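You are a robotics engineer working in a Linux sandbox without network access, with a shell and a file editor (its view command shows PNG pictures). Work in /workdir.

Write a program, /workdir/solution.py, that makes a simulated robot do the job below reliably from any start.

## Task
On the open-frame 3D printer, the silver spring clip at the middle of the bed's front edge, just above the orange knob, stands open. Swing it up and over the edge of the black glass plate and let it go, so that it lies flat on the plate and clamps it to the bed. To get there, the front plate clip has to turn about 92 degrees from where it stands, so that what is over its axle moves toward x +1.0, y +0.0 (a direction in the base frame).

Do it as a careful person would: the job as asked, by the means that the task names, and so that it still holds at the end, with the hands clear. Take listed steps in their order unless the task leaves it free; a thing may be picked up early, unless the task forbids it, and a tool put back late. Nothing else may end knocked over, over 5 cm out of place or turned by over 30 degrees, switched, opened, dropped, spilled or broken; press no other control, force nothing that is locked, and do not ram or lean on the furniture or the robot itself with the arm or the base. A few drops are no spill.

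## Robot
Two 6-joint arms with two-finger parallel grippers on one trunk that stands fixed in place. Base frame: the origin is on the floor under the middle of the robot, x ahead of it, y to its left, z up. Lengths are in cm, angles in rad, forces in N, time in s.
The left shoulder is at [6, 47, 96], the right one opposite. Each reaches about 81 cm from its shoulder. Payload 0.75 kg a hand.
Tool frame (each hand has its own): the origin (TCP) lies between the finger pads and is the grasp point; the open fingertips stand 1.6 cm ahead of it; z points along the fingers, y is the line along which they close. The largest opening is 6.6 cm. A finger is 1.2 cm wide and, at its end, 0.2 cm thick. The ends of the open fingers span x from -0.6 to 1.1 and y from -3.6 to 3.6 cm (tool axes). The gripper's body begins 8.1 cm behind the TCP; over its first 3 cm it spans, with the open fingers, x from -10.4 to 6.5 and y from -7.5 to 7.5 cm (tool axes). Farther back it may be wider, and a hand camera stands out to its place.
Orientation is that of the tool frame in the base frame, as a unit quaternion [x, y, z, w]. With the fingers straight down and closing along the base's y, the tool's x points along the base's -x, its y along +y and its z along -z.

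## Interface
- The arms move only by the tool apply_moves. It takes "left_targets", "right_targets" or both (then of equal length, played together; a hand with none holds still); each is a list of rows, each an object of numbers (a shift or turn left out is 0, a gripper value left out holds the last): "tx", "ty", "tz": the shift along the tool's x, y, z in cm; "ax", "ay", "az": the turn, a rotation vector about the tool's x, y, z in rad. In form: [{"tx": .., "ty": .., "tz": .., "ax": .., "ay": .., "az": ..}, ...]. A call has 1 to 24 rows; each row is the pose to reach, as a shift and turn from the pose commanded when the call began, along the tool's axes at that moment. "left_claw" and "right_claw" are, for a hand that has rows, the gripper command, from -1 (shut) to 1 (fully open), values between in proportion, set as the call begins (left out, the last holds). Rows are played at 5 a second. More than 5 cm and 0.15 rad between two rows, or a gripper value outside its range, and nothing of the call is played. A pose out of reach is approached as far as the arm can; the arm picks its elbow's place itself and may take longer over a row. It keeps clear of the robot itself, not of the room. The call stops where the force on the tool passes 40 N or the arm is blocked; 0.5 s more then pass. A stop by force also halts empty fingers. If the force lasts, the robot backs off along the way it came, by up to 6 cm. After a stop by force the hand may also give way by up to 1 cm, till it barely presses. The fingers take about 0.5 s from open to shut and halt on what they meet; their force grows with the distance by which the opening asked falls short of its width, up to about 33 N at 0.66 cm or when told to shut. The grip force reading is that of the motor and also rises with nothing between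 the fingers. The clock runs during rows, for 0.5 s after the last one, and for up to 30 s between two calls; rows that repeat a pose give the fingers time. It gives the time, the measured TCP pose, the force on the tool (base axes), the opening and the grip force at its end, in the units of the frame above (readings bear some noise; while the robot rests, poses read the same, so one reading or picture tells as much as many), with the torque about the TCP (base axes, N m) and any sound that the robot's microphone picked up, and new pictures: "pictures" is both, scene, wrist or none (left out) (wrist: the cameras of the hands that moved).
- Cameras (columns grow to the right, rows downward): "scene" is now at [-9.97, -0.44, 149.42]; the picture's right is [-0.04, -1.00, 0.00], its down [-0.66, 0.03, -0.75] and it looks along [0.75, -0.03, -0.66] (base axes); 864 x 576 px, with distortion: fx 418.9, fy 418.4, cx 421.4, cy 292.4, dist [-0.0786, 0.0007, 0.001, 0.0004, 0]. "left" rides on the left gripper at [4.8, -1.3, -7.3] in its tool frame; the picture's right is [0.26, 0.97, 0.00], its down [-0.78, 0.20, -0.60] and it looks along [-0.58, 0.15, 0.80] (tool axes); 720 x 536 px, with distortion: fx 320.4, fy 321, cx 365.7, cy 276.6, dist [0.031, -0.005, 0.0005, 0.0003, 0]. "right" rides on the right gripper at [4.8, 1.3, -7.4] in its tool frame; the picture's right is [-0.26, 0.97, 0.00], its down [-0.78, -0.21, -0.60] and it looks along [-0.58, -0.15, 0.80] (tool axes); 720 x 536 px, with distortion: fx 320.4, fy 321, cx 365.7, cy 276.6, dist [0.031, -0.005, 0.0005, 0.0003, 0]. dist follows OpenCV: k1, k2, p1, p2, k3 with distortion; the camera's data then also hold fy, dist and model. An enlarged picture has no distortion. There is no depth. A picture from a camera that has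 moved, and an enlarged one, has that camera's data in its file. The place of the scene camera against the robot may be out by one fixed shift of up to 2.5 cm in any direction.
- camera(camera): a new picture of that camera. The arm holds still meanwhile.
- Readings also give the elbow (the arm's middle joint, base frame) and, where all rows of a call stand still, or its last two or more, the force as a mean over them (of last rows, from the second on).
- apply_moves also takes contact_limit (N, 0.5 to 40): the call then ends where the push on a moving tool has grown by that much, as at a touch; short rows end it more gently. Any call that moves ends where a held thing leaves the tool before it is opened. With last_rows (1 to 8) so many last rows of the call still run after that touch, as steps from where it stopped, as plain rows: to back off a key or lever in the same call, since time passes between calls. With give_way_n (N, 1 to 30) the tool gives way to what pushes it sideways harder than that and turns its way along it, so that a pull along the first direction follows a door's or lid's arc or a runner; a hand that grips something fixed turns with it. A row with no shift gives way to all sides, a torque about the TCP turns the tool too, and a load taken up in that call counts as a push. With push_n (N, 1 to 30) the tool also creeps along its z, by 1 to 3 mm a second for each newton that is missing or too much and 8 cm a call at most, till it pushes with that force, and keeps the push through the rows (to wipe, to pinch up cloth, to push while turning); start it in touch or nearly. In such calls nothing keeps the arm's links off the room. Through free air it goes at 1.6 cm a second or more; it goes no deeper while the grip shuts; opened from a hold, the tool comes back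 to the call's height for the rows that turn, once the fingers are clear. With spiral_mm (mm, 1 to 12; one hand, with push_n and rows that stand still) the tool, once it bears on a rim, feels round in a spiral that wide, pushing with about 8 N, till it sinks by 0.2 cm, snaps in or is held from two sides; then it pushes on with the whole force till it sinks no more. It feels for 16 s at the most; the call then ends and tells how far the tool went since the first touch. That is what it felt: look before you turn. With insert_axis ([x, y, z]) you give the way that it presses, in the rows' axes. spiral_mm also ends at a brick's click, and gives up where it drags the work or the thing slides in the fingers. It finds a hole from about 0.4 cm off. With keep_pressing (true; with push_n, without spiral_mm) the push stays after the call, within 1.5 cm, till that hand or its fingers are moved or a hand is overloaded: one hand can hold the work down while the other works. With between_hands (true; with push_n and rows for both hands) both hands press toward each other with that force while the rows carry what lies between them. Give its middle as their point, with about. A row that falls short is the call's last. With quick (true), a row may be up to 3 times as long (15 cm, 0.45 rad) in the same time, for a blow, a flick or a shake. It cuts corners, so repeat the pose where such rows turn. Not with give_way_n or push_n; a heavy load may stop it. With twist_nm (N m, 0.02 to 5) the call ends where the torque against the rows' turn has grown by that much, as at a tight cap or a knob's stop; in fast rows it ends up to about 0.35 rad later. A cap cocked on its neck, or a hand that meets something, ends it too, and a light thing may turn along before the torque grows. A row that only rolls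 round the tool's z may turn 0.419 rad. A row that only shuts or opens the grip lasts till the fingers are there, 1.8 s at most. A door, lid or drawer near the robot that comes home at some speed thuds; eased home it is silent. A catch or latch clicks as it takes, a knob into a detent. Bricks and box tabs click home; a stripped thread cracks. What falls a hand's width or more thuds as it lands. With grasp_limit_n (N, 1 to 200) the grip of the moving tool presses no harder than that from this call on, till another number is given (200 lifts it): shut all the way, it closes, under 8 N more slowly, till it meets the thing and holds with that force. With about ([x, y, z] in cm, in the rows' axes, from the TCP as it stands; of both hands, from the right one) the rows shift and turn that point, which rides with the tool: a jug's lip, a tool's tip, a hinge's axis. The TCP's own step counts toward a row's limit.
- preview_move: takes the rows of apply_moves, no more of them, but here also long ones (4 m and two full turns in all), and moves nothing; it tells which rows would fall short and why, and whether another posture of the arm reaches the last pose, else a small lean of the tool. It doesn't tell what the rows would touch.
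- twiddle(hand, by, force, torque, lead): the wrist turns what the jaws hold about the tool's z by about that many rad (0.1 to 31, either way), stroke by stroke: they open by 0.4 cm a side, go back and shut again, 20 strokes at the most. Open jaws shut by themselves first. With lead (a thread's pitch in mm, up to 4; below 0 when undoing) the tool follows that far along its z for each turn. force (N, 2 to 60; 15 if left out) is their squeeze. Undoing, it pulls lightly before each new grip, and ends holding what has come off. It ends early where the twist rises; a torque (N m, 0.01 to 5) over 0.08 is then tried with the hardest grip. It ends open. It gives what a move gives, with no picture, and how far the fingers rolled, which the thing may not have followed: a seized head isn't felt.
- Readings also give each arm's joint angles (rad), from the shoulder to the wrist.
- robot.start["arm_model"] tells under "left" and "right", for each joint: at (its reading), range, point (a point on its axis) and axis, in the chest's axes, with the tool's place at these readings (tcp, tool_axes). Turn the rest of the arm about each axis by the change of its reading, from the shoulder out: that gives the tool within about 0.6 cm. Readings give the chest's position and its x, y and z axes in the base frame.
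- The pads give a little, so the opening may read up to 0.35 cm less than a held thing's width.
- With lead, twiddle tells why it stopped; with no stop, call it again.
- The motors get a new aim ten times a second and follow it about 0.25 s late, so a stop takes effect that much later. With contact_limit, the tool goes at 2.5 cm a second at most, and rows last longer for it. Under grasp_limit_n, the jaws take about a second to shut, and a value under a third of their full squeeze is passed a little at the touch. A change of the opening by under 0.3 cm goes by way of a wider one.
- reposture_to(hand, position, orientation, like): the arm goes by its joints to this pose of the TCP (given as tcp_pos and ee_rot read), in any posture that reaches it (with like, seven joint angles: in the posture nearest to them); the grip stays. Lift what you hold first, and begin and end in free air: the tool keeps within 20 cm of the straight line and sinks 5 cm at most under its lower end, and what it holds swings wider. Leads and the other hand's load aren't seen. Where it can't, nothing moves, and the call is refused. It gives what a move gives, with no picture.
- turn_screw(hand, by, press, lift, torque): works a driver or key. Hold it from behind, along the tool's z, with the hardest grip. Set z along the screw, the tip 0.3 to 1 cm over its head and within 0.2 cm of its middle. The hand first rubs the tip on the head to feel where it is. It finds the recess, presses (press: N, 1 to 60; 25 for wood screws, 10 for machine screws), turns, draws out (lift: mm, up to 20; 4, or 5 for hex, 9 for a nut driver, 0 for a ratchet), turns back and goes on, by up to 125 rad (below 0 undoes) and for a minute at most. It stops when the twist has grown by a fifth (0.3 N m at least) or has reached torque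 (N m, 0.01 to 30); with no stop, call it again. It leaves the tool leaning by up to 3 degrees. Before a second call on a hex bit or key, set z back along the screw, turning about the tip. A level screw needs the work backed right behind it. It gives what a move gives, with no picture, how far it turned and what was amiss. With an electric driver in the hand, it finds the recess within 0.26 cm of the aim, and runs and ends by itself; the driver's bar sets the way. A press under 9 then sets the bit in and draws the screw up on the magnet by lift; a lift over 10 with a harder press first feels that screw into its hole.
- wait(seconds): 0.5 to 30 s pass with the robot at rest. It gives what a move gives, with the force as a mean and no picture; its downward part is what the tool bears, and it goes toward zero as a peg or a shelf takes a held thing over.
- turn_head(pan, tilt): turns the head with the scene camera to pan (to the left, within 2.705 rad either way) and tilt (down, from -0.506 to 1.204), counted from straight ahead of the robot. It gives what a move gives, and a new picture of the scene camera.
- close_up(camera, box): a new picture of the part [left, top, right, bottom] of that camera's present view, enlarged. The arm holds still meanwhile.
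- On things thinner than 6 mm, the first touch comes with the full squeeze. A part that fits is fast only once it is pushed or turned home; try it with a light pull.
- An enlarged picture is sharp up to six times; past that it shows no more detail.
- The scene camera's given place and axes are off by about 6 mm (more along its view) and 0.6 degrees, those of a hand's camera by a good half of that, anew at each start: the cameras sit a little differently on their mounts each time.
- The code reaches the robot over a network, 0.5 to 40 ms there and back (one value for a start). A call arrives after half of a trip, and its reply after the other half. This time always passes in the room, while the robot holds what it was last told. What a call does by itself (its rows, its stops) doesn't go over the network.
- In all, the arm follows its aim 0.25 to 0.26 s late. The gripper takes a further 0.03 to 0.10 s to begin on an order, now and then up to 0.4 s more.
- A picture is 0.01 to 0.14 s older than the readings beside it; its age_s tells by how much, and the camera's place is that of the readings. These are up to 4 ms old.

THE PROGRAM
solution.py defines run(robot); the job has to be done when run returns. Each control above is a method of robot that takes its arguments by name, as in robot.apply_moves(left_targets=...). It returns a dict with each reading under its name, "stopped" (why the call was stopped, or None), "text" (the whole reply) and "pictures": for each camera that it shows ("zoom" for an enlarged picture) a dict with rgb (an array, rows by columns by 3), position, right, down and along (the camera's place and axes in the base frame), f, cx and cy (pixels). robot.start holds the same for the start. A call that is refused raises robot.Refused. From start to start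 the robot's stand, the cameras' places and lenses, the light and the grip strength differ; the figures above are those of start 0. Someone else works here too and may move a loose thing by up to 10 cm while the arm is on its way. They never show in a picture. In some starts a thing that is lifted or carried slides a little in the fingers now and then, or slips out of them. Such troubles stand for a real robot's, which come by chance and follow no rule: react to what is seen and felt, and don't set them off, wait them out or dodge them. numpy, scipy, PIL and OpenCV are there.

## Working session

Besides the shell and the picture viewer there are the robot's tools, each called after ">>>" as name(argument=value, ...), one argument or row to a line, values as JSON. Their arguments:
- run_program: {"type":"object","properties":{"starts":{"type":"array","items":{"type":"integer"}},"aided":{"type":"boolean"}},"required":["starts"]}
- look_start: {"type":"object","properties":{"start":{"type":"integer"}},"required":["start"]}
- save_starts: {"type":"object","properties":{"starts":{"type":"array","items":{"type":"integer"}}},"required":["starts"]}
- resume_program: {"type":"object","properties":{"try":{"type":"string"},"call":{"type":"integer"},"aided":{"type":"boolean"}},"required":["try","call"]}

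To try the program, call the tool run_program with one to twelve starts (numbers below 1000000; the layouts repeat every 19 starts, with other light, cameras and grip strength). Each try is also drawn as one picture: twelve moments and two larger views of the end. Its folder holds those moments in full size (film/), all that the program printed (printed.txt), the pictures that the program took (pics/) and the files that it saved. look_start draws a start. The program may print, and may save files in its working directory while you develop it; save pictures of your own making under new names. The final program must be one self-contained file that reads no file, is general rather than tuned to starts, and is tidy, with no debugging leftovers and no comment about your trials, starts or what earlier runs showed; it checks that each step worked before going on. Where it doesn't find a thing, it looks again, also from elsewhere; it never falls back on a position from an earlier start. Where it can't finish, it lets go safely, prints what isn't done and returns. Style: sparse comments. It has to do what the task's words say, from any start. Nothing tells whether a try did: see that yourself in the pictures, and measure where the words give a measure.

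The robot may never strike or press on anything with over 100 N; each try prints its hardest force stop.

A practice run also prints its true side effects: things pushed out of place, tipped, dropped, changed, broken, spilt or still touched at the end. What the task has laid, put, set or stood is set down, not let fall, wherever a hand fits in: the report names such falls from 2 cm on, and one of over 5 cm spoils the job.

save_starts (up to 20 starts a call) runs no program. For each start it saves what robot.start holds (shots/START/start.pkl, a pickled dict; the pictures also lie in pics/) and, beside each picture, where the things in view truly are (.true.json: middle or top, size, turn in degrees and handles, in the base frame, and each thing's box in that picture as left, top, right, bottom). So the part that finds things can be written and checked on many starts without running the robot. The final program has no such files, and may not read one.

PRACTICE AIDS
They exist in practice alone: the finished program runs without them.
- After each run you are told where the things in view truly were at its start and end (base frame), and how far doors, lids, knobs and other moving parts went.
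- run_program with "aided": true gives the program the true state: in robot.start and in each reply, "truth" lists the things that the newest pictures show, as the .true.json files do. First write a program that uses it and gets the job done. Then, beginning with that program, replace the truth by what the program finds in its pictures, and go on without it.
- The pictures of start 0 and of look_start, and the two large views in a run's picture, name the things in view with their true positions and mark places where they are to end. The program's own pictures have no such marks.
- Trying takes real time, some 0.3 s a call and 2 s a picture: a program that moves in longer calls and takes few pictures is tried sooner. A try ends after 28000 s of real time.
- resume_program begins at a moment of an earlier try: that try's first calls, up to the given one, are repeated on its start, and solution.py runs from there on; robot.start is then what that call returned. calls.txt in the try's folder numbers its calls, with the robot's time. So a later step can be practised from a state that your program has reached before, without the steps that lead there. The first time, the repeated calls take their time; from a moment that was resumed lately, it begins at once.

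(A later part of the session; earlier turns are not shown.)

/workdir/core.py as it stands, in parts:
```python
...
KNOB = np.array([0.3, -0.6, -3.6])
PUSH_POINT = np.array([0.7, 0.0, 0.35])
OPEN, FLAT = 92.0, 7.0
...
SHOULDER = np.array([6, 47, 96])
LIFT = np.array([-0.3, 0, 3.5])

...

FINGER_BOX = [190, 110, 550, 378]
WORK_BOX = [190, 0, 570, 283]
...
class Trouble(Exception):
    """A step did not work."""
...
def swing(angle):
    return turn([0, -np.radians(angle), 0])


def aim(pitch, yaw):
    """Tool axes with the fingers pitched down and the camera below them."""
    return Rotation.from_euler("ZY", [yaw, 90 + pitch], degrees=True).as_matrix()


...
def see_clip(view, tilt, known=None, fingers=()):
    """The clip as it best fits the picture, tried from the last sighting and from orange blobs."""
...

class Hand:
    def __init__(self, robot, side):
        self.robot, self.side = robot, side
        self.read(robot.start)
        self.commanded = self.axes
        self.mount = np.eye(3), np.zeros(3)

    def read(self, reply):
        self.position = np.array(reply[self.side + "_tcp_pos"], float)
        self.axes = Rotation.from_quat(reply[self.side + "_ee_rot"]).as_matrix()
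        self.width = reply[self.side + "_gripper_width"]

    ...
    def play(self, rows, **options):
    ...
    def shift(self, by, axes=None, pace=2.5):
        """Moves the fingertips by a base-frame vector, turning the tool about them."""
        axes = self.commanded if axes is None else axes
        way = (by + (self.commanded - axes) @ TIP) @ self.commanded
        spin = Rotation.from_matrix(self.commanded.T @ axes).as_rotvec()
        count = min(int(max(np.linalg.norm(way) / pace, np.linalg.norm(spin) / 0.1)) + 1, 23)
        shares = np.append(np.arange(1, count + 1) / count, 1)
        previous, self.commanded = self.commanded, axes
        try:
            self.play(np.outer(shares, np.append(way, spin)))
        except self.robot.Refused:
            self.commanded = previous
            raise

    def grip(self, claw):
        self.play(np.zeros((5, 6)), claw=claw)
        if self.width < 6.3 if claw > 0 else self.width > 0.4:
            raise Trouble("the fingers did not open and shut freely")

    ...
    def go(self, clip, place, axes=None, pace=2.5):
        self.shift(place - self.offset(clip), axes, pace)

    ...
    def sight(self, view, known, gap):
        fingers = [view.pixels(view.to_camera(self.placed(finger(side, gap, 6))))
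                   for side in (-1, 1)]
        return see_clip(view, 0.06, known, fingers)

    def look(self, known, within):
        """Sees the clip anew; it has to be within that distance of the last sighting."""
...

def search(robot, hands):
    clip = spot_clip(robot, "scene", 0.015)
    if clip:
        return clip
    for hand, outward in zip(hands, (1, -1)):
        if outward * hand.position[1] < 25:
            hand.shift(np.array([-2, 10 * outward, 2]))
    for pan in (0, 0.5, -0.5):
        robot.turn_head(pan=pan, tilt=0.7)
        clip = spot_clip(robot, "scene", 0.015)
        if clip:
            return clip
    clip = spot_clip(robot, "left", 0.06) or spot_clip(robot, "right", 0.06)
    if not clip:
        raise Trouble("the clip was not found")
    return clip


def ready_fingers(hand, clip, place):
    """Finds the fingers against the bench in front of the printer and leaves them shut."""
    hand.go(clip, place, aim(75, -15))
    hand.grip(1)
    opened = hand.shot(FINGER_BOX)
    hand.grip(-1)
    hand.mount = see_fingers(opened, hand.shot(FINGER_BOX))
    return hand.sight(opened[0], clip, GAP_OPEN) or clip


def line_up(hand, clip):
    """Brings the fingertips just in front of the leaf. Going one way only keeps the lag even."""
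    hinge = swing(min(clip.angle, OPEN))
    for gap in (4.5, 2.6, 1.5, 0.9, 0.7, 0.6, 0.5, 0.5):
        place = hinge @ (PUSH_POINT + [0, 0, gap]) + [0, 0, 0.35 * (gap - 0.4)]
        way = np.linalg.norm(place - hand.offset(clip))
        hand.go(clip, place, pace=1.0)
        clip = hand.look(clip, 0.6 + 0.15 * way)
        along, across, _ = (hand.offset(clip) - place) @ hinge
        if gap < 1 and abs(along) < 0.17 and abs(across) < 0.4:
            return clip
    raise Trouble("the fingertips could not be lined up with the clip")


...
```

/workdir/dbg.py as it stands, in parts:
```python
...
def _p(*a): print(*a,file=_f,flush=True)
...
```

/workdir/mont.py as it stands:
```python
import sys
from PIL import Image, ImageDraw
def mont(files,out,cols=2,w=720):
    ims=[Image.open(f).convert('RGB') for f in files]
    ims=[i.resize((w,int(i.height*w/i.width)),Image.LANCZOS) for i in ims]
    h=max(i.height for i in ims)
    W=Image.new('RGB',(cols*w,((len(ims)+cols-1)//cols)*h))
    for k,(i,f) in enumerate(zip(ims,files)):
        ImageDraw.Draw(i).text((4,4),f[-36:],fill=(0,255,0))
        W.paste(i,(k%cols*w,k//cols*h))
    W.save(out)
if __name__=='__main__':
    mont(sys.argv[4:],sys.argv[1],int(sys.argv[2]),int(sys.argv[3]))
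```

```bash
cd /workdir && python3 - <<'E'
s=open('core.py').read()
def rep(a,b):
    global s
    assert s.count(a)==1,a
    s=s.replace(a,b)
rep("PUSH_POINT = np.array([0.7, 0.0, 0.35])","PUSH_POINT = np.array([0.65, 0.0, 0.35])")
rep("0.35 * (gap - 0.4)]","0.35 * (gap - 0.5)]")
rep('''        previous, self.commanded = self.commanded, axes
        try:
            self.play(np.outer(shares, np.append(way, spin)))
        except self.robot.Refused:
            self.commanded = previous
            raise
''','''        self.play(np.outer(shares, np.append(way, spin)))
        self.commanded = axes
''')
rep('''        if self.width < 6.3 if claw > 0 else self.width > 0.4:
''','''        if abs(self.width - 3.3 * (claw + 1)) > 0.4:
''')
rep('''class Hand:
    def __init__''','''class Hand:
    """One arm with its gripper and camera."""

    def __init__''')
rep('''def search(robot, hands):
''','''def search(robot, hands):
    """Looks with the head, then with the hands aside and the head turned, then with the hands."""
''')
open('core.py','w').write(s)
E
cat > fault1.py <<'E'


_spot=spot_clip; _swo=swing_over; _n=dict(spot=0,swing=0)
_mode=[0]
def spot_clip(robot,camera,tilt):
    _n['spot']+=1
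    _mode[0]=robot.start['right_tcp_pos'][1]>-20
    if (_n['spot']==1 if _mode[0] else (camera=='scene' and _n['swing']==0)): return None
    c=_spot(robot,camera,tilt); _p('SPOT',camera,c is not None); return c
def swing_over(hand,clip):
    global PUSH_POINT
    _n['swing']+=1
    if _n['swing']>1: return _swo(hand,clip)
    if _mode[0]:
        for g in (69,46):
            hand.go(clip,swing(g)@PUSH_POINT,pace=0.3); clip=hand.look(clip,0.9)
        raise Trouble('injected')
    keep=PUSH_POINT; go=hand.go
    hand.go=lambda c,p,**k:go(c,np.array([p[0],0,0.1]),**k)
    try: return _swo(hand,clip)
    finally: del hand.go
E
cat core.py dbg.py fault1.py > solution.py; python3 -m py_compile solution.py
```

```text
(no output)
```

>>> run_program(
  starts=[3,7,11,13],
)

```text
start 3: the program ran to its end; ended at 67 s after 51 calls; force stops 0; side effects: none; picture: runs/010_start3/film.png
truly, at the start (base frame, cm): front plate clip middle [51.8, 4.1, 101.9], turned to 92.0 degrees (shut -4.0, open 100.0); bed belt knob middle [52.3, 3.5, 98.6], turned to 0.0 degrees (shut 0.0, open 720.0); front inner levelling wheel middle [56.1, 12.4, 99.2], turned to 0.0 degrees (shut 0.0, open 720.0); front outer levelling wheel middle [56.1, -4.0, 99.2], turned to 0.0 degrees (shut 0.0, open 720.0); printer stop key middle [61.7, -14.8, 95.4], slid to -0.0 (shut 0.0, open 0.2); printer mode dial middle [62.5, -17.5, 96.4], turned to 0.0 degrees (shut -80.0, open 80.0); enclosed printer door middle [44.1, -49.1, 114.7], turned to 0.0 degrees (shut 0.0, open 115.0); glass build plate middle [64.3, 4.2, 102.0], turned -90.0 degrees; laptop enter key middle [55.3, 31.1, 93.5], slid to -0.0 (shut 0.0, open 0.2); printer go key middle [61.7, -20.2, 95.4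], slid to -0.0 (shut 0.0, open 0.2); printer bed middle [64.4, 4.1, 101.5], slid to 10.0 (shut -10.0, open 11.0); printer lead plug middle [59.9, 26.9, 92.8], turned 2.0 degrees
truly, at the end (base frame, cm): front plate clip middle [52.1, 4.1, 102.5], turned to -1.5 degrees (shut -4.0, open 100.0); front inner levelling wheel middle [56.1, 12.4, 99.2], turned to -0.0 degrees (shut 0.0, open 720.0); bed belt knob middle [52.3, 3.5, 98.6], turned to 0.0 degrees (shut 0.0, open 720.0); enclosed printer door middle [44.1, -49.1, 114.7], turned to 0.0 degrees (shut 0.0, open 115.0); front outer levelling wheel middle [56.1, -4.0, 99.2], turned to -0.0 degrees (shut 0.0, open 720.0); laptop enter key middle [55.3, 31.1, 93.5], slid to -0.0 (shut 0.0, open 0.2); glass build plate middle [64.3, 4.2, 102.0], turned -90.0 degrees; printer bed middle [64.4, 4.1, 101.5], slid to 9.99 (shut -10.0, open 11.0); printer lead plug middle [59.9, 26.9, 92.8], turned 2.0 degrees; laptop power key middle [60.5, 30.9, 93.5], slid to -0.0 (shut 0.0, open 0.2); laptop p key middle [57.1, 36.1, 93.5], slid to -0.0 (shut 0.0, open 0.2); front chamber bed knob middle [52.5, -51.0, 115.6], turned to -0.0 degrees (shut 0.0, open 720.0); print head middle [70.5, 2.2, 106.9], slid to 0.0 (shut -11.5, open 8.5); laptop middle [52.2, 43.1, 92.8], turned -88.0 degrees; enclosed printer print key middle [44.1, -53.0, 98.7], slid to -0.0 (shut 0.0, open 0.2); filament tube middle [74.6, 5.2, 116.1]
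truly, parts that move: front plate clip turns from -4 (shut) to 100 (open) degrees: 92 at the start, -1.5 to 92 on the way, -1.5 at the end; bed belt knob turns from 0 (shut) to 720 (open) degrees: 0 at the start, 0 to 0 on the way, 0 at the end; front inner levelling wheel turns from 0 (shut) to 720 (open) degrees: 0 at the start, 0 to 0 on the way, -0 at the end; front outer levelling wheel turns from 0 (shut) to 720 (open) degrees: 0 at the start, 0 to 0 on the way, -0 at the end; printer stop key slides from 0 (shut) to 2 (open) mm: -0 at the start, -0 to -0 on the way, -0 at the end; printer mode dial turns from -80 (shut) to 80 (open) degrees: 0 at the start, 0 to 0 on the way, 0 at the end; enclosed printer door turns from 0 (shut) to 115 (open) degrees: 0 at the start, 0 to 0 on the way, 0 at the end; laptop enter key slides from 0 (shut) to 2 (open) mm: -0 at the start, -0 to -0 on the way, -0 at the end
Attempt given up: injected.
Done: the clip lies flat on the plate and the hand is clear.

start 7: the program ran to its end; ended at 23 s after 29 calls; force stops 0; side effects: none; picture: runs/010_start7/film.png
truly, at the start (base frame, cm): front plate clip middle [51.8, 9.1, 101.9], turned to 92.0 degrees (shut -4.0, open 100.0); enclosed printer door middle [44.1, -44.0, 114.7], turned to 0.0 degrees (shut 0.0, open 115.0); enclosed printer print key middle [44.1, -48.0, 98.7], slid to -0.0 (shut 0.0, open 0.2); front chamber bed knob middle [52.5, -46.0, 115.6], turned to -0.0 degrees (shut 0.0, open 720.0); enclosed printer lamp key middle [44.1, -52.8, 98.7], slid to -0.0 (shut 0.0, open 0.2); enclosed printer stop key middle [44.1, -57.6, 98.7], slid to -0.0 (shut 0.0, open 0.2); enclosed printer gantry middle [58.0, -49.1, 127.5],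 slid to -0.0 (shut -4.5, open 3.5); enclosed print head middle [57.9, -44.5, 128.1], slid to 0.0 (shut -8.0, open 5.0); enclosed printer bed middle [60.5, -46.1, 118.4], slid to 0.0 (shut -3.0, open 13.5); bed belt knob middle [52.3, 8.5, 98.6], turned to 0.0 degrees (shut 0.0, open 720.0); enclosed printer middle [65.3, -43.3, 111.8], turned -90.0 degrees; front inner levelling wheel middle [56.1, 17.4, 99.2], turned to 0.0 degrees (shut 0.0, open 720.0); front outer levelling wheel middle [56.1, 1.0, 99.2], turned to 0.0 degrees (shut 0.0, open 720.0); clear hood middle [57.5, -40.6, 138.7], turned -90.0 degrees; cable sleeve middle [60.9, -35.4, 137.8]; glass build plate middle [64.3, 9.2, 102.0], turned -90.0 degrees
truly, at the end (base frame, cm): front plate clip middle [51.8, 9.1, 101.9], turned to 92.0 degrees (shut -4.0, open 100.0); enclosed printer door middle [44.1, -44.0, 114.7], turned to 0.0 degrees (shut 0.0, open 115.0); enclosed printer print key middle [44.1, -48.0, 98.7], slid to -0.0 (shut 0.0, open 0.2); front chamber bed knob middle [52.5, -46.0, 115.6], turned to -0.0 degrees (shut 0.0, open 720.0); enclosed printer lamp key middle [44.1, -52.8, 98.7], slid to -0.0 (shut 0.0, open 0.2); enclosed printer stop key middle [44.1, -57.6, 98.7], slid to -0.0 (shut 0.0, open 0.2); enclosed printer gantry middle [58.0, -49.1, 127.5], slid to -0.0 (shut -4.5, open 3.5); enclosed print head middle [57.9, -44.5, 128.1], slid to 0.0 (shut -8.0, open 5.0); enclosed printer bed middle [60.5, -46.1, 118.4], slid to 0.0 (shut -3.0, open 13.5); enclosed printer middle [65.3, -43.3, 111.8], turned -90.0 degrees; clear hood middle [57.5, -40.6, 138.7], turned -90.0 degrees; cable sleeve middle [60.9, -35.4, 137.8]; guide tube middle [63.4, -32.6, 137.9]; laptop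 enter key middle [55.3, 36.1, 93.5], slid to -0.0 (shut 0.0, open 0.2); laptop middle [52.2, 48.1, 92.8], turned -88.0 degrees; front inner levelling wheel middle [56.1, 17.4, 99.2], turned to 0.0 degrees (shut 0.0, open 720.0)
truly, parts that move: front plate clip turns from -4 (shut) to 100 (open) degrees: 92 at the start, 92 to 92 on the way, 92 at the end; enclosed printer door turns from 0 (shut) to 115 (open) degrees: 0 at the start, 0 to 0 on the way, 0 at the end; enclosed printer print key slides from 0 (shut) to 2 (open) mm: -0 at the start, -0 to -0 on the way, -0 at the end; front chamber bed knob turns from 0 (shut) to 720 (open) degrees: -0 at the start, -0 to -0 on the way, -0 at the end; enclosed printer lamp key slides from 0 (shut) to 2 (open) mm: -0 at the start, -0 to -0 on the way, -0 at the end; enclosed printer stop key slides from 0 (shut) to 2 (open) mm: -0 at the start, -0 to -0 on the way, -0 at the end; enclosed printer gantry slides from -45 (shut) to 35 (open) mm: -0 at the start, -0 to -0 on the way, -0 at the end; enclosed print head slides from -80 (shut) to 50 (open) mm: 0 at the start, 0 to 0 on the way, 0 at the end
Attempt given up: the clip was not found.
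Attempt given up: the clip was not found.
Attempt given up: the clip was not found.
Attempt given up: the clip was not found.
Not done: the front plate clip was not seen to lie flat on the plate.

start 11: the program ran to its end; ended at 74 s after 58 calls; force stops 0; side effects: none; picture: runs/010_start11/film.png
truly, at the start (base frame, cm): front plate clip middle [46.8, 4.1, 101.9], turned to 92.0 degrees (shut -4.0, open 100.0); bed belt knob middle [47.3, 3.5, 98.6], turned to 0.0 degrees (shut 0.0, open 720.0); front outer levelling wheel middle [51.1, -4.0, 99.2], turned to 0.0 degrees (shut 0.0, open 720.0); front inner levelling wheel middle [51.1, 12.4, 99.2], turned to 0.0 degrees (shut 0.0, open 720.0); glass build plate middle [59.3, 4.2, 102.0], turned -90.0 degrees; printer bed middle [59.4, 4.1, 101.5], slid to 10.0 (shut -10.0, open 11.0); printer stop key middle [56.7, -14.8, 95.4], slid to -0.0 (shut 0.0, open 0.2); printer mode dial middle [57.5, -17.5, 96.4], turned to 0.0 degrees (shut -80.0, open 80.0); printer go key middle [56.7, -20.2, 95.4], slid to -0.0 (shut 0.0, open 0.2); laptop enter key middle [50.3, 31.1, 93.5], slid to -0.0 (shut 0.0, open 0.2); printer lead plug middle [54.9, 26.9, 92.8], turned 2.0 degrees; print head middle [65.5, 2.2, 106.9], slid to 0.0 (shut -11.5, open 8.5); enclosed printer door middle [39.1, -49.1, 114.7], turned to 0.0 degrees (shut 0.0, open 115.0); laptop power key middle [55.5, 30.9, 93.5], slid to -0.0 (shut 0.0, open 0.2); printer tool drawer middle [62.4, -0.9, 94.1], slid to 0.0 (shut 0.0, open 9.5); laptop p key middle [52.1, 36.1, 93.5], slid to -0.0 (shut 0.0, open 0.2)
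truly, at the end (base frame, cm): front plate clip middle [47.1, 4.1, 102.5], turned to -1.5 degrees (shut -4.0, open 100.0); front inner levelling wheel middle [51.1, 12.4, 99.2], turned to 0.0 degrees (shut 0.0, open 720.0); bed belt knob middle [47.3, 3.5, 98.6], turned to 0.0 degrees (shut 0.0, open 720.0); enclosed printer door middle [39.1, -49.1, 114.7], turned to 0.0 degrees (shut 0.0, open 115.0); laptop enter key middle [50.3, 31.1, 93.5], slid to -0.0 (shut 0.0, open 0.2); front outer levelling wheel middle [51.1, -4.0, 99.2], turned to 0.0 degrees (shut 0.0, open 720.0); glass build plate middle [59.3, 4.2, 102.0], turned -90.0 degrees; printer bed middle [59.4, 4.1, 101.5], slid to 10.0 (shut -10.0, open 11.0); printer lead plug middle [54.9, 26.9, 92.8], turned 2.0 degrees; front chamber bed knob middle [47.5, -51.0, 115.6], turned to -0.0 degrees (shut 0.0, open 720.0); laptop power key middle [55.5, 30.9, 93.5], slid to -0.0 (shut 0.0, open 0.2); printer go key middle [56.7, -20.2, 95.4], slid to -0.0 (shut 0.0, open 0.2); printer mode dial middle [57.5, -17.5, 96.4], turned to -0.0 degrees (shut -80.0, open 80.0); printer stop key middle [56.7, -14.8, 95.4], slid to -0.0 (shut 0.0, open 0.2); rear inner chamber bed knob middle [58.5, -43.0, 115.6], turned to -0.0 degrees (shut 0.0, open 720.0); laptop middle [47.2, 43.1, 92.8], turned -88.0 degrees
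truly, parts that move: front plate clip turns from -4 (shut) to 100 (open) degrees: 92 at the start, -1.5 to 92 on the way, -1.5 at the end; bed belt knob turns from 0 (shut) to 720 (open) degrees: 0 at the start, 0 to 0 on the way, 0 at the end; front outer levelling wheel turns from 0 (shut) to 720 (open) degrees: 0 at the start, 0 to 0 on the way, 0 at the end; front inner levelling wheel turns from 0 (shut) to 720 (open) degrees: 0 at the start, 0 to 0 on the way, 0 at the end; printer bed slides from -100 (shut) to 110 (open) mm: 100 at the start, 100 to 100 on the way, 100 at the end; printer stop key slides from 0 (shut) to 2 (open) mm: -0 at the start, -0 to -0 on the way, -0 at the end; printer mode dial turns from -80 (shut) to 80 (open) degrees: 0 at the start, 0 to 0 on the way, -0 at the end; printer go key slides from 0 (shut) to 2 (open) mm: -0 at the start, -0 to -0 on the way, -0 at the end
Attempt given up: injected.
Done: the clip lies flat on the plate and the hand is clear.

start 13: the program ran to its end; ended at 19 s after 24 calls; force stops 0; side effects: none; picture: runs/010_start13/film.png
truly, at the start (base frame, cm): front plate clip middle [56.8, 4.1, 101.9], turned to 92.0 degrees (shut -4.0, open 100.0); enclosed printer door middle [49.1, -49.0, 114.7], turned to 0.0 degrees (shut 0.0, open 115.0); enclosed printer print key middle [49.1, -53.0, 98.7], slid to -0.0 (shut 0.0, open 0.2); enclosed printer lamp key middle [49.1, -57.8, 98.7], slid to -0.0 (shut 0.0, open 0.2); front chamber bed knob middle [57.5, -51.0, 115.6], turned to -0.0 degrees (shut 0.0, open 720.0); enclosed printer stop key middle [49.1, -62.6, 98.7], slid to -0.0 (shut 0.0, open 0.2); enclosed print head middle [62.9, -49.5, 128.1], slid to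 0.0 (shut -8.0, open 5.0); enclosed printer gantry middle [63.0, -54.1, 127.5], slid to -0.0 (shut -4.5, open 3.5); enclosed printer bed middle [65.5, -51.1, 118.4], slid to 0.0 (shut -3.0, open 13.5); bed belt knob middle [57.3, 3.5, 98.6], turned to 0.0 degrees (shut 0.0, open 720.0); front inner levelling wheel middle [61.1, 12.4, 99.2], turned to 0.0 degrees (shut 0.0, open 720.0); enclosed printer middle [70.3, -48.3, 111.8], turned -90.0 degrees; laptop enter key middle [60.3, 31.1, 93.5], slid to -0.0 (shut 0.0, open 0.2); clear hood middle [62.5, -45.6, 138.7], turned -90.0 degrees; front outer levelling wheel middle [61.1, -4.0, 99.2], turned to 0.0 degrees (shut 0.0, open 720.0); cable sleeve middle [65.9, -40.4, 137.8]
truly, at the end (base frame, cm): front plate clip middle [56.8, 4.1, 101.9], turned to 92.0 degrees (shut -4.0, open 100.0); enclosed printer door middle [49.1, -49.0, 114.7], turned to 0.0 degrees (shut 0.0, open 115.0); enclosed printer print key middle [49.1, -53.0, 98.7], slid to -0.0 (shut 0.0, open 0.2); enclosed printer lamp key middle [49.1, -57.8, 98.7], slid to -0.0 (shut 0.0, open 0.2); front chamber bed knob middle [57.5, -51.0, 115.6], turned to -0.0 degrees (shut 0.0, open 720.0); enclosed printer stop key middle [49.1, -62.6, 98.7], slid to -0.0 (shut 0.0, open 0.2); enclosed print head middle [62.9, -49.5, 128.1], slid to 0.0 (shut -8.0, open 5.0); enclosed printer gantry middle [63.0, -54.1, 127.5], slid to -0.0 (shut -4.5, open 3.5); enclosed printer bed middle [65.5, -51.1, 118.4], slid to 0.0 (shut -3.0, open 13.5); enclosed printer middle [70.3, -48.3, 111.8], turned -90.0 degrees; laptop enter key middle [60.3, 31.1, 93.5], slid to -0.0 (shut 0.0, open 0.2); front inner levelling wheel middle [61.1, 12.4, 99.2], turned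 to 0.0 degrees (shut 0.0, open 720.0); clear hood middle [62.5, -45.6, 138.7], turned -90.0 degrees; laptop middle [57.2, 43.1, 92.8], turned -88.0 degrees; laptop p key middle [62.1, 36.2, 93.5], slid to -0.0 (shut 0.0, open 0.2); bed belt knob middle [57.3, 3.5, 98.6], turned to 0.0 degrees (shut 0.0, open 720.0)
truly, parts that move: front plate clip turns from -4 (shut) to 100 (open) degrees: 92 at the start, 92 to 92 on the way, 92 at the end; enclosed printer door turns from 0 (shut) to 115 (open) degrees: 0 at the start, 0 to 0 on the way, 0 at the end; enclosed printer print key slides from 0 (shut) to 2 (open) mm: -0 at the start, -0 to -0 on the way, -0 at the end; enclosed printer lamp key slides from 0 (shut) to 2 (open) mm: -0 at the start, -0 to -0 on the way, -0 at the end; front chamber bed knob turns from 0 (shut) to 720 (open) degrees: -0 at the start, -0 to -0 on the way, -0 at the end; enclosed printer stop key slides from 0 (shut) to 2 (open) mm: -0 at the start, -0 to -0 on the way, -0 at the end; enclosed print head slides from -80 (shut) to 50 (open) mm: 0 at the start, 0 to 0 on the way, 0 at the end; enclosed printer gantry slides from -45 (shut) to 35 (open) mm: -0 at the start, -0 to -0 on the way, -0 at the end
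Attempt given up: the clip was not found.
Attempt given up: the clip was not found.
Attempt given up: the clip was not found.
Attempt given up: the clip was not found.
Not done: the front plate clip was not seen to lie flat on the plate.
```

```bash
cd /workdir && for r in runs/010_*; do echo == $r; grep -E 'SPOT|FING|LOOK' $r/log.txt | sed -E 's/ e\(.*//; s/LOOK //' | tr '\n' '|'; echo; done
```

```text
== runs/010_start11
SPOT scene True|FING 0.80 0.86 0.94 0.95|91 s-0.01 (-9.15 1.40 7.88)|91 s0.02 (-4.95 0.05 1.98)|92 s0.03 (-2.98 0.23 0.78)|91 s0.04 (-1.85 -0.28 1.05)|91 s0.05 (-1.26 0.14 0.92)|62 s0.05 (-0.14 0.10 0.64)|47 s0.04 (0.24 -0.11 0.69)|SPOT scene True|FING 0.69 0.85 0.93 0.90|49 s-0.02 (-9.26 1.75 8.06)|49 s0.01 (-3.20 0.28 4.51)|49 s0.02 (-1.83 -0.02 3.22)|47 s0.03 (-0.82 -0.08 2.24)|47 s0.04 (-0.43 -0.31 1.97)|47 s0.05 (-0.39 0.01 0.88)|47 s0.04 (-0.35 0.07 0.79)|47 s0.04 (-0.30 0.06 1.04)|42 s0.03 (0.38 0.14 0.64)|-2 s0.04 (0.75 0.03 0.42)|-1 s-0.00 (-5.61 0.44 7.96)|
== runs/010_start13
SPOT left False|SPOT right False|SPOT left False|SPOT right False|SPOT left False|SPOT right False|SPOT left False|SPOT right False|
== runs/010_start3
SPOT scene True|FING 0.74 0.80 0.96 0.95|92 s-0.01 (-8.92 1.72 7.60)|91 s-0.01 (-5.11 0.18 1.12)|92 s0.01 (-2.98 -0.16 1.41)|91 s0.02 (-1.86 0.01 0.90)|91 s0.02 (-1.41 0.02 0.78)|68 s0.04 (-0.02 -0.15 0.89)|61 s0.04 (0.14 0.03 0.86)|SPOT scene True|FING 0.72 0.79 0.96 0.95|52 s-0.01 (-9.13 1.73 7.43)|52 s0.02 (-3.58 0.21 4.36)|57 s0.02 (-1.89 0.03 3.14)|57 s0.03 (-0.99 -0.01 2.32)|57 s0.03 (-0.52 -0.17 1.57)|47 s0.05 (0.38 0.10 0.63)|-1 s0.04 (0.58 0.03 0.31)|-1 s-0.00 (-5.70 0.58 6.57)|
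== runs/010_start7
SPOT left False|SPOT right False|SPOT left False|SPOT right False|SPOT left False|SPOT right False|SPOT left False|SPOT right False|
```

```bash
cd /workdir && ls runs/010_start7/pics runs/010_start13/pics | grep png | tr '\n' ' '; head -8 runs/010_start7/log.txt; head -6 runs/010_start13/log.txt; python3 mont.py m.png 3 500 $(ls runs/010_start7/pics/*.png | grep -v -e scene -e 000_ | head -3) $(ls runs/010_start13/pics/*.png | grep -v -e scene -e 000_ | head -3)
```

```text
000_left.png 000_right.png 000_scene.png 002_scene.png 003_scene.png 004_scene.png 005_left.png 006_right.png 007_scene.png 008_scene.png 009_scene.png 010_left.png 011_zoom.png 012_zoom.png 013_right.png 014_scene.png 015_scene.png 016_scene.png 017_left.png 018_right.png 019_scene.png 020_scene.png 021_scene.png 022_left.png 023_zoom.png 024_right.png 000_left.png 000_right.png 000_scene.png 002_scene.png 003_scene.png 004_scene.png 005_left.png 006_zoom.png 007_right.png 009_scene.png 010_scene.png 011_scene.png 012_left.png 013_zoom.png 014_right.png 015_zoom.png 016_scene.png 017_scene.png 018_scene.png 019_left.png 020_zoom.png 021_zoom.png 022_right.png 023_scene.png 024_scene.png 025_scene.png 026_left.png 027_zoom.png 028_zoom.png 029_right.png SEE none [0.79 0.52 0.48 0.45]
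SPOT left False
SPOT right False
SEE none []
SPOT left False
SEE none []
SPOT right False
SEE none [0.52 0.07 0.1  0.16]
SPOT left False
SPOT right False
SEE none []
SEE none []
SPOT left False
SPOT right False
```

View /workdir/m.png

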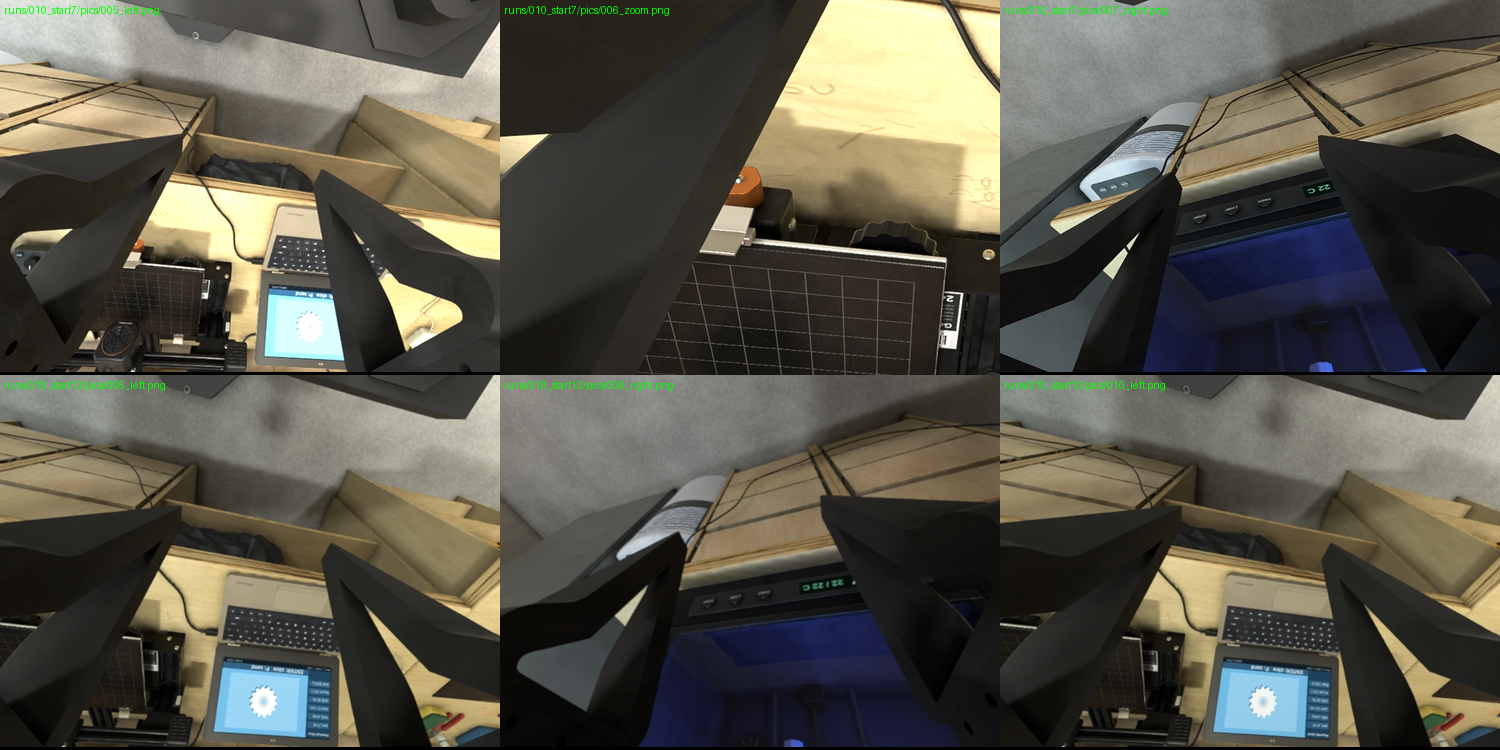

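```bash
cd /workdir && python3 - <<'E'
s=open('core.py').read()
old=s[s.index('def search('):s.index('def ready_fingers')]
new='''def viewpoints(robot, hands):
    """Yields a camera and how far its axes may be off, after moving to each new view."""
    yield "scene", HEAD_TILT
    for hand, outward in zip(hands, (1, -1)):
        if outward * hand.position[1] < ASIDE[1] - 2:
            hand.shift(ASIDE * [1, outward, 1] - hand.position)
    for pan in (0, 0.5, -0.5):
        robot.turn_head(pan=pan, tilt=0.7)
        yield "scene", HEAD_TILT
    left = hands[0]
    left.grip(1)
    for inward in (5, 11, 17):
        left.shift(ASIDE + [2, -inward, 0] - left.position, aim(80, 0))
        yield "left", HAND_TILT


def search(robot, hands):
    for camera, tilt in viewpoints(robot, hands):
        clip = spot_clip(robot, camera, tilt)
        if clip:
            return clip
    raise Trouble("the clip was not found")


'''
s=s.replace(old,new)
s=s.replace("LIFT = np.array","ASIDE = np.array([23, 23, 118])\nLIFT = np.array")
s=s.replace("return see_clip(view, 0.06, known, fingers)","return see_clip(view, HAND_TILT, known, fingers)")
s=s.replace("FINGER_BOX = [190","# How far a camera's given axes may be off (rad), and the enlarged parts of the hand's view.\nHEAD_TILT, HAND_TILT = 0.015, 0.06\nFINGER_BOX = [190")
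s=s.replace('"""Yields a camera and how far its axes may be off, after moving to each new view."""','"""The head as it stands, then turned with the hands aside, then the left hand\'s camera."""')
open('core.py','w').write(s)
E
cat core.py dbg.py fault1.py > solution.py; python3 -m py_compile solution.py
```

```text
(no output)
```

>>> run_program(
  starts=[7,13,11],
)

```text
start 7: the program ran to its end; ended at 70 s after 56 calls; force stops 0; side effects: none; picture: runs/011_start7/film.png
truly, at the start (base frame, cm): front plate clip middle [51.8, 9.1, 101.9], turned to 92.0 degrees (shut -4.0, open 100.0); enclosed printer door middle [44.1, -44.0, 114.7], turned to 0.0 degrees (shut 0.0, open 115.0); enclosed printer print key middle [44.1, -48.0, 98.7], slid to -0.0 (shut 0.0, open 0.2); front chamber bed knob middle [52.5, -46.0, 115.6], turned to -0.0 degrees (shut 0.0, open 720.0); enclosed printer lamp key middle [44.1, -52.8, 98.7], slid to -0.0 (shut 0.0, open 0.2); enclosed printer stop key middle [44.1, -57.6, 98.7], slid to -0.0 (shut 0.0, open 0.2); enclosed printer gantry middle [58.0, -49.1, 127.5], slid to -0.0 (shut -4.5, open 3.5); enclosed print head middle [57.9, -44.5, 128.1], slid to 0.0 (shut -8.0, open 5.0); enclosed printer bed middle [60.5, -46.1, 118.4], slid to 0.0 (shut -3.0, open 13.5); bed belt knob middle [52.3, 8.5, 98.6], turned to 0.0 degrees (shut 0.0, open 720.0); enclosed printer middle [65.3, -43.3, 111.8], turned -90.0 degrees; front inner levelling wheel middle [56.1, 17.4, 99.2], turned to 0.0 degrees (shut 0.0, open 720.0); front outer levelling wheel middle [56.1, 1.0, 99.2], turned to 0.0 degrees (shut 0.0, open 720.0); clear hood middle [57.5, -40.6, 138.7], turned -90.0 degrees; cable sleeve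 middle [60.9, -35.4, 137.8]; glass build plate middle [64.3, 9.2, 102.0], turned -90.0 degrees
truly, at the end (base frame, cm): front plate clip middle [52.8, 9.1, 102.5], turned to -1.5 degrees (shut -4.0, open 100.0); enclosed printer door middle [44.1, -44.0, 114.7], turned to 0.0 degrees (shut 0.0, open 115.0); enclosed printer print key middle [44.1, -48.0, 98.7], slid to -0.0 (shut 0.0, open 0.2); front chamber bed knob middle [52.5, -46.0, 115.6], turned to -0.0 degrees (shut 0.0, open 720.0); enclosed printer lamp key middle [44.1, -52.8, 98.7], slid to -0.0 (shut 0.0, open 0.2); enclosed printer stop key middle [44.1, -57.6, 98.7], slid to -0.0 (shut 0.0, open 0.2); bed belt knob middle [52.3, 8.5, 98.6], turned to 0.0 degrees (shut 0.0, open 720.0); front inner levelling wheel middle [56.9, 17.4, 99.2], turned to 0.0 degrees (shut 0.0, open 720.0); enclosed printer gantry middle [58.0, -49.1, 127.5], slid to -0.0 (shut -4.5, open 3.5); enclosed print head middle [57.9, -44.5, 128.1], slid to 0.0 (shut -8.0, open 5.0); enclosed printer bed middle [60.5, -46.1, 118.4], slid to 0.0 (shut -3.0, open 13.5); enclosed printer middle [65.3, -43.3, 111.8], turned -90.0 degrees; laptop enter key middle [55.3, 36.1, 93.5], slid to -0.0 (shut 0.0, open 0.2); front outer levelling wheel middle [56.9, 1.0, 99.2], turned to 0.0 degrees (shut 0.0, open 720.0); glass build plate middle [65.1, 9.2, 102.0], turned -90.0 degrees; printer bed middle [65.2, 9.1, 101.5], slid to 9.24 (shut -10.0, open 11.0)
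truly, parts that move: front plate clip turns from -4 (shut) to 100 (open) degrees: 92 at the start, -1.5 to 92 on the way, -1.5 at the end; enclosed printer door turns from 0 (shut) to 115 (open) degrees: 0 at the start, 0 to 0 on the way, 0 at the end; enclosed printer print key slides from 0 (shut) to 2 (open) mm: -0 at the start, -0 to -0 on the way, -0 at the end; front chamber bed knob turns from 0 (shut) to 720 (open) degrees: -0 at the start, -0 to -0 on the way, -0 at the end; enclosed printer lamp key slides from 0 (shut) to 2 (open) mm: -0 at the start, -0 to -0 on the way, -0 at the end; enclosed printer stop key slides from 0 (shut) to 2 (open) mm: -0 at the start, -0 to -0 on the way, -0 at the end; enclosed printer gantry slides from -45 (shut) to 35 (open) mm: -0 at the start, -0 to -0 on the way, -0 at the end; enclosed print head slides from -80 (shut) to 50 (open) mm: 0 at the start, 0 to 0 on the way, 0 at the end
Attempt given up: the bed gave way instead of the clip.
Done: the clip lies flat on the plate and the hand is clear.

start 13: the program ran to its end; ended at 43 s after 38 calls; force stops 0; side effects: none; picture: runs/011_start13/film.png
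truly, at the start (base frame, cm): front plate clip middle [56.8, 4.1, 101.9], turned to 92.0 degrees (shut -4.0, open 100.0); enclosed printer door middle [49.1, -49.0, 114.7], turned to 0.0 degrees (shut 0.0, open 115.0); enclosed printer print key middle [49.1, -53.0, 98.7], slid to -0.0 (shut 0.0, open 0.2); enclosed printer lamp key middle [49.1, -57.8, 98.7], slid to -0.0 (shut 0.0, open 0.2); front chamber bed knob middle [57.5, -51.0, 115.6], turned to -0.0 degrees (shut 0.0, open 720.0); enclosed printer stop key middle [49.1, -62.6, 98.7], slid to -0.0 (shut 0.0, open 0.2); enclosed print head middle [62.9, -49.5, 128.1], slid to 0.0 (shut -8.0, open 5.0); enclosed printer gantry middle [63.0, -54.1, 127.5], slid to -0.0 (shut -4.5, open 3.5); enclosed printer bed middle [65.5, -51.1, 118.4], slid to 0.0 (shut -3.0, open 13.5); bed belt knob middle [57.3, 3.5, 98.6], turned to 0.0 degrees (shut 0.0, open 720.0); front inner levelling wheel middle [61.1, 12.4, 99.2], turned to 0.0 degrees (shut 0.0, open 720.0); enclosed printer middle [70.3, -48.3, 111.8], turned -90.0 degrees; laptop enter key middle [60.3, 31.1, 93.5], slid to -0.0 (shut 0.0, open 0.2); clear hood middle [62.5, -45.6, 138.7], turned -90.0 degrees; front outer levelling wheel middle [61.1, -4.0, 99.2], turned to 0.0 degrees (shut 0.0, open 720.0); cable sleeve middle [65.9, -40.4, 137.8]
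truly, at the end (base frame, cm): front plate clip middle [57.2, 4.1, 102.5], turned to -1.5 degrees (shut -4.0, open 100.0); enclosed printer door middle [49.1, -49.0, 114.7], turned to 0.0 degrees (shut 0.0, open 115.0); enclosed printer print key middle [49.1, -53.0, 98.7], slid to -0.0 (shut 0.0, open 0.2); enclosed printer lamp key middle [49.1, -57.8, 98.7], slid to -0.0 (shut 0.0, open 0.2); front chamber bed knob middle [57.5, -51.0, 115.6], turned to -0.0 degrees (shut 0.0, open 720.0); enclosed printer stop key middle [49.1, -62.6, 98.7], slid to -0.0 (shut 0.0, open 0.2); front inner levelling wheel middle [61.2, 12.4, 99.2], turned to 0.0 degrees (shut 0.0, open 720.0); bed belt knob middle [57.3, 3.5, 98.6], turned to 0.0 degrees (shut 0.0, open 720.0); enclosed print head middle [62.9, -49.5, 128.1], slid to 0.0 (shut -8.0, open 5.0); enclosed printer gantry middle [63.0, -54.1, 127.5], slid to -0.0 (shut -4.5, open 3.5); enclosed printer bed middle [65.5, -51.1, 118.4], slid to 0.0 (shut -3.0, open 13.5); front outer levelling wheel middle [61.2, -4.0, 99.2], turned to 0.0 degrees (shut 0.0, open 720.0); laptop enter key middle [60.3, 31.1, 93.5], slid to -0.0 (shut 0.0, open 0.2); glass build plate middle [69.4, 4.2, 102.0], turned -90.0 degrees; printer bed middle [69.5, 4.1, 101.5], slid to 9.91 (shut -10.0, open 11.0); printer lead plug middle [64.9, 27.0, 92.8], turned 2.0 degrees
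truly, parts that move: front plate clip turns from -4 (shut) to 100 (open) degrees: 92 at the start, -1.5 to 92 on the way, -1.5 at the end; enclosed printer door turns from 0 (shut) to 115 (open) degrees: 0 at the start, 0 to 0 on the way, 0 at the end; enclosed printer print key slides from 0 (shut) to 2 (open) mm: -0 at the start, -0 to -0 on the way, -0 at the end; enclosed printer lamp key slides from 0 (shut) to 2 (open) mm: -0 at the start, -0 to -0 on the way, -0 at the end; front chamber bed knob turns from 0 (shut) to 720 (open) degrees: -0 at the start, -0 to -0 on the way, -0 at the end; enclosed printer stop key slides from 0 (shut) to 2 (open) mm: -0 at the start, -0 to -0 on the way, -0 at the end; enclosed print head slides from -80 (shut) to 50 (open) mm: 0 at the start, 0 to 0 on the way, 0 at the end; enclosed printer gantry slides from -45 (shut) to 35 (open) mm: -0 at the start, -0 to -0 on the way, -0 at the end
Done: the clip lies flat on the plate and the hand is clear.

start 11: the program ran to its end; ended at 67 s after 53 calls; force stops 0; side effects: none; picture: runs/011_start11/film.png
truly, at the start (base frame, cm): front plate clip middle [46.8, 4.1, 101.9], turned to 92.0 degrees (shut -4.0, open 100.0); bed belt knob middle [47.3, 3.5, 98.6], turned to 0.0 degrees (shut 0.0, open 720.0); front outer levelling wheel middle [51.1, -4.0, 99.2], turned to 0.0 degrees (shut 0.0, open 720.0); front inner levelling wheel middle [51.1, 12.4, 99.2], turned to 0.0 degrees (shut 0.0, open 720.0); glass build plate middle [59.3, 4.2, 102.0], turned -90.0 degrees; printer bed middle [59.4, 4.1, 101.5], slid to 10.0 (shut -10.0, open 11.0); printer stop key middle [56.7, -14.8, 95.4], slid to -0.0 (shut 0.0, open 0.2); printer mode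 dial middle [57.5, -17.5, 96.4], turned to 0.0 degrees (shut -80.0, open 80.0); printer go key middle [56.7, -20.2, 95.4], slid to -0.0 (shut 0.0, open 0.2); laptop enter key middle [50.3, 31.1, 93.5], slid to -0.0 (shut 0.0, open 0.2); printer lead plug middle [54.9, 26.9, 92.8], turned 2.0 degrees; print head middle [65.5, 2.2, 106.9], slid to 0.0 (shut -11.5, open 8.5); enclosed printer door middle [39.1, -49.1, 114.7], turned to 0.0 degrees (shut 0.0, open 115.0); laptop power key middle [55.5, 30.9, 93.5], slid to -0.0 (shut 0.0, open 0.2); printer tool drawer middle [62.4, -0.9, 94.1], slid to 0.0 (shut 0.0, open 9.5); laptop p key middle [52.1, 36.1, 93.5], slid to -0.0 (shut 0.0, open 0.2)
truly, at the end (base frame, cm): front plate clip middle [47.1, 4.1, 102.5], turned to -1.5 degrees (shut -4.0, open 100.0); front inner levelling wheel middle [51.1, 12.4, 99.2], turned to 0.0 degrees (shut 0.0, open 720.0); bed belt knob middle [47.3, 3.5, 98.6], turned to 0.0 degrees (shut 0.0, open 720.0); enclosed printer door middle [39.1, -49.1, 114.7], turned to 0.0 degrees (shut 0.0, open 115.0); front outer levelling wheel middle [51.1, -4.0, 99.2], turned to 0.0 degrees (shut 0.0, open 720.0); laptop enter key middle [50.3, 31.1, 93.5], slid to -0.0 (shut 0.0, open 0.2); glass build plate middle [59.3, 4.2, 102.0], turned -90.0 degrees; printer bed middle [59.4, 4.1, 101.5], slid to 9.99 (shut -10.0, open 11.0); front chamber bed knob middle [47.5, -51.0, 115.6], turned to -0.0 degrees (shut 0.0, open 720.0); printer lead plug middle [54.9, 26.9, 92.8], turned 2.0 degrees; laptop power key middle [55.5, 30.9, 93.5], slid to -0.0 (shut 0.0, open 0.2); enclosed printer print key middle [39.1, -53.0, 98.7], slid to -0.0 (shut 0.0, open 0.2); printer go key middle [56.7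, -20.2, 95.4], slid to -0.0 (shut 0.0, open 0.2); printer mode dial middle [57.5, -17.5, 96.4], turned to -0.0 degrees (shut -80.0, open 80.0); rear inner chamber bed knob middle [58.5, -43.0, 115.6], turned to -0.0 degrees (shut 0.0, open 720.0); printer stop key middle [56.7, -14.8, 95.4], slid to -0.0 (shut 0.0, open 0.2)
truly, parts that move: front plate clip turns from -4 (shut) to 100 (open) degrees: 92 at the start, -1.5 to 92 on the way, -1.5 at the end; bed belt knob turns from 0 (shut) to 720 (open) degrees: 0 at the start, 0 to 0 on the way, 0 at the end; front outer levelling wheel turns from 0 (shut) to 720 (open) degrees: 0 at the start, 0 to 0 on the way, 0 at the end; front inner levelling wheel turns from 0 (shut) to 720 (open) degrees: 0 at the start, 0 to 0 on the way, 0 at the end; printer bed slides from -100 (shut) to 110 (open) mm: 100 at the start, 99.9 to 100 on the way, 99.9 at the end; printer stop key slides from 0 (shut) to 2 (open) mm: -0 at the start, -0 to -0 on the way, -0 at the end; printer mode dial turns from -80 (shut) to 80 (open) degrees: 0 at the start, 0 to 0 on the way, -0 at the end; printer go key slides from 0 (shut) to 2 (open) mm: -0 at the start, -0 to -0 on the way, -0 at the end
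Attempt given up: injected.
Done: the clip lies flat on the plate and the hand is clear.
```

```bash
cd /workdir && for r in runs/011_*; do echo == $r; grep -E 'SPOT|FING|LOOK' $r/log.txt | sed -E 's/ e\(.*//; s/LOOK //' | tr '\n' '|'; echo; done
```

```text
== runs/011_start11
SPOT scene True|FING 0.81 0.85 0.94 0.96|92 s-0.01 (-9.12 1.35 8.16)|91 s0.02 (-4.84 0.03 1.98)|91 s0.03 (-3.08 0.23 0.54)|91 s0.04 (-1.83 -0.28 1.00)|90 s0.05 (-1.22 0.17 0.86)|69 s0.04 (-0.13 -0.03 0.77)|52 s0.04 (0.15 -0.00 0.59)|SPOT scene True|FING 0.72 0.84 0.93 0.90|53 s-0.01 (-9.25 1.82 8.07)|52 s0.01 (-3.49 0.28 4.19)|52 s0.02 (-1.90 0.07 3.09)|52 s0.03 (-1.07 -0.11 2.06)|52 s0.03 (-0.49 -0.15 1.71)|50 s0.05 (-0.46 -0.13 1.46)|50 s0.05 (-0.40 -0.06 1.02)|-2 s0.05 (0.32 0.24 0.44)|-1 s-0.00 (-5.56 0.49 7.52)|
== runs/011_start13
SPOT left False|SPOT left True|FING 0.86 0.88 0.95 0.94|91 s-0.03 (-8.53 1.97 7.46)|91 s-0.02 (-5.05 0.02 1.23)|90 s0.00 (-2.90 -0.04 1.50)|89 s0.03 (-1.91 -0.05 1.00)|90 s0.02 (-1.25 0.01 0.77)|48 s0.03 (-0.01 -0.08 0.34)|48 s0.03 (-0.00 -0.10 0.35)|-2 s0.11 (0.40 -0.14 0.45)|-1 s0.07 (-5.35 0.68 6.01)|
== runs/011_start7
SPOT left True|FING 0.86 0.85 0.96 0.96|92 s-0.02 (-8.62 1.93 6.96)|90 s-0.00 (-4.94 0.17 1.23)|90 s0.01 (-2.88 -0.10 1.44)|89 s0.03 (-2.06 0.11 0.82)|89 s0.04 (-1.16 -0.23 0.92)|48 s0.03 (-0.09 -0.02 0.25)|48 s0.06 (-0.09 -0.06 0.26)|48 s0.73 (-0.03 -0.06 0.21)|SPOT scene True|FING 0.83 0.84 0.96 0.96|46 s0.73 (-8.56 1.92 7.42)|46 s0.76 (-3.16 0.16 4.60)|47 s0.76 (-1.63 -0.12 3.21)|47 s0.78 (-0.83 -0.12 2.77)|47 s0.77 (-0.35 -0.06 1.63)|-2 s0.79 (0.45 0.02 0.39)|-2 s0.74 (-5.67 0.74 7.56)|
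```

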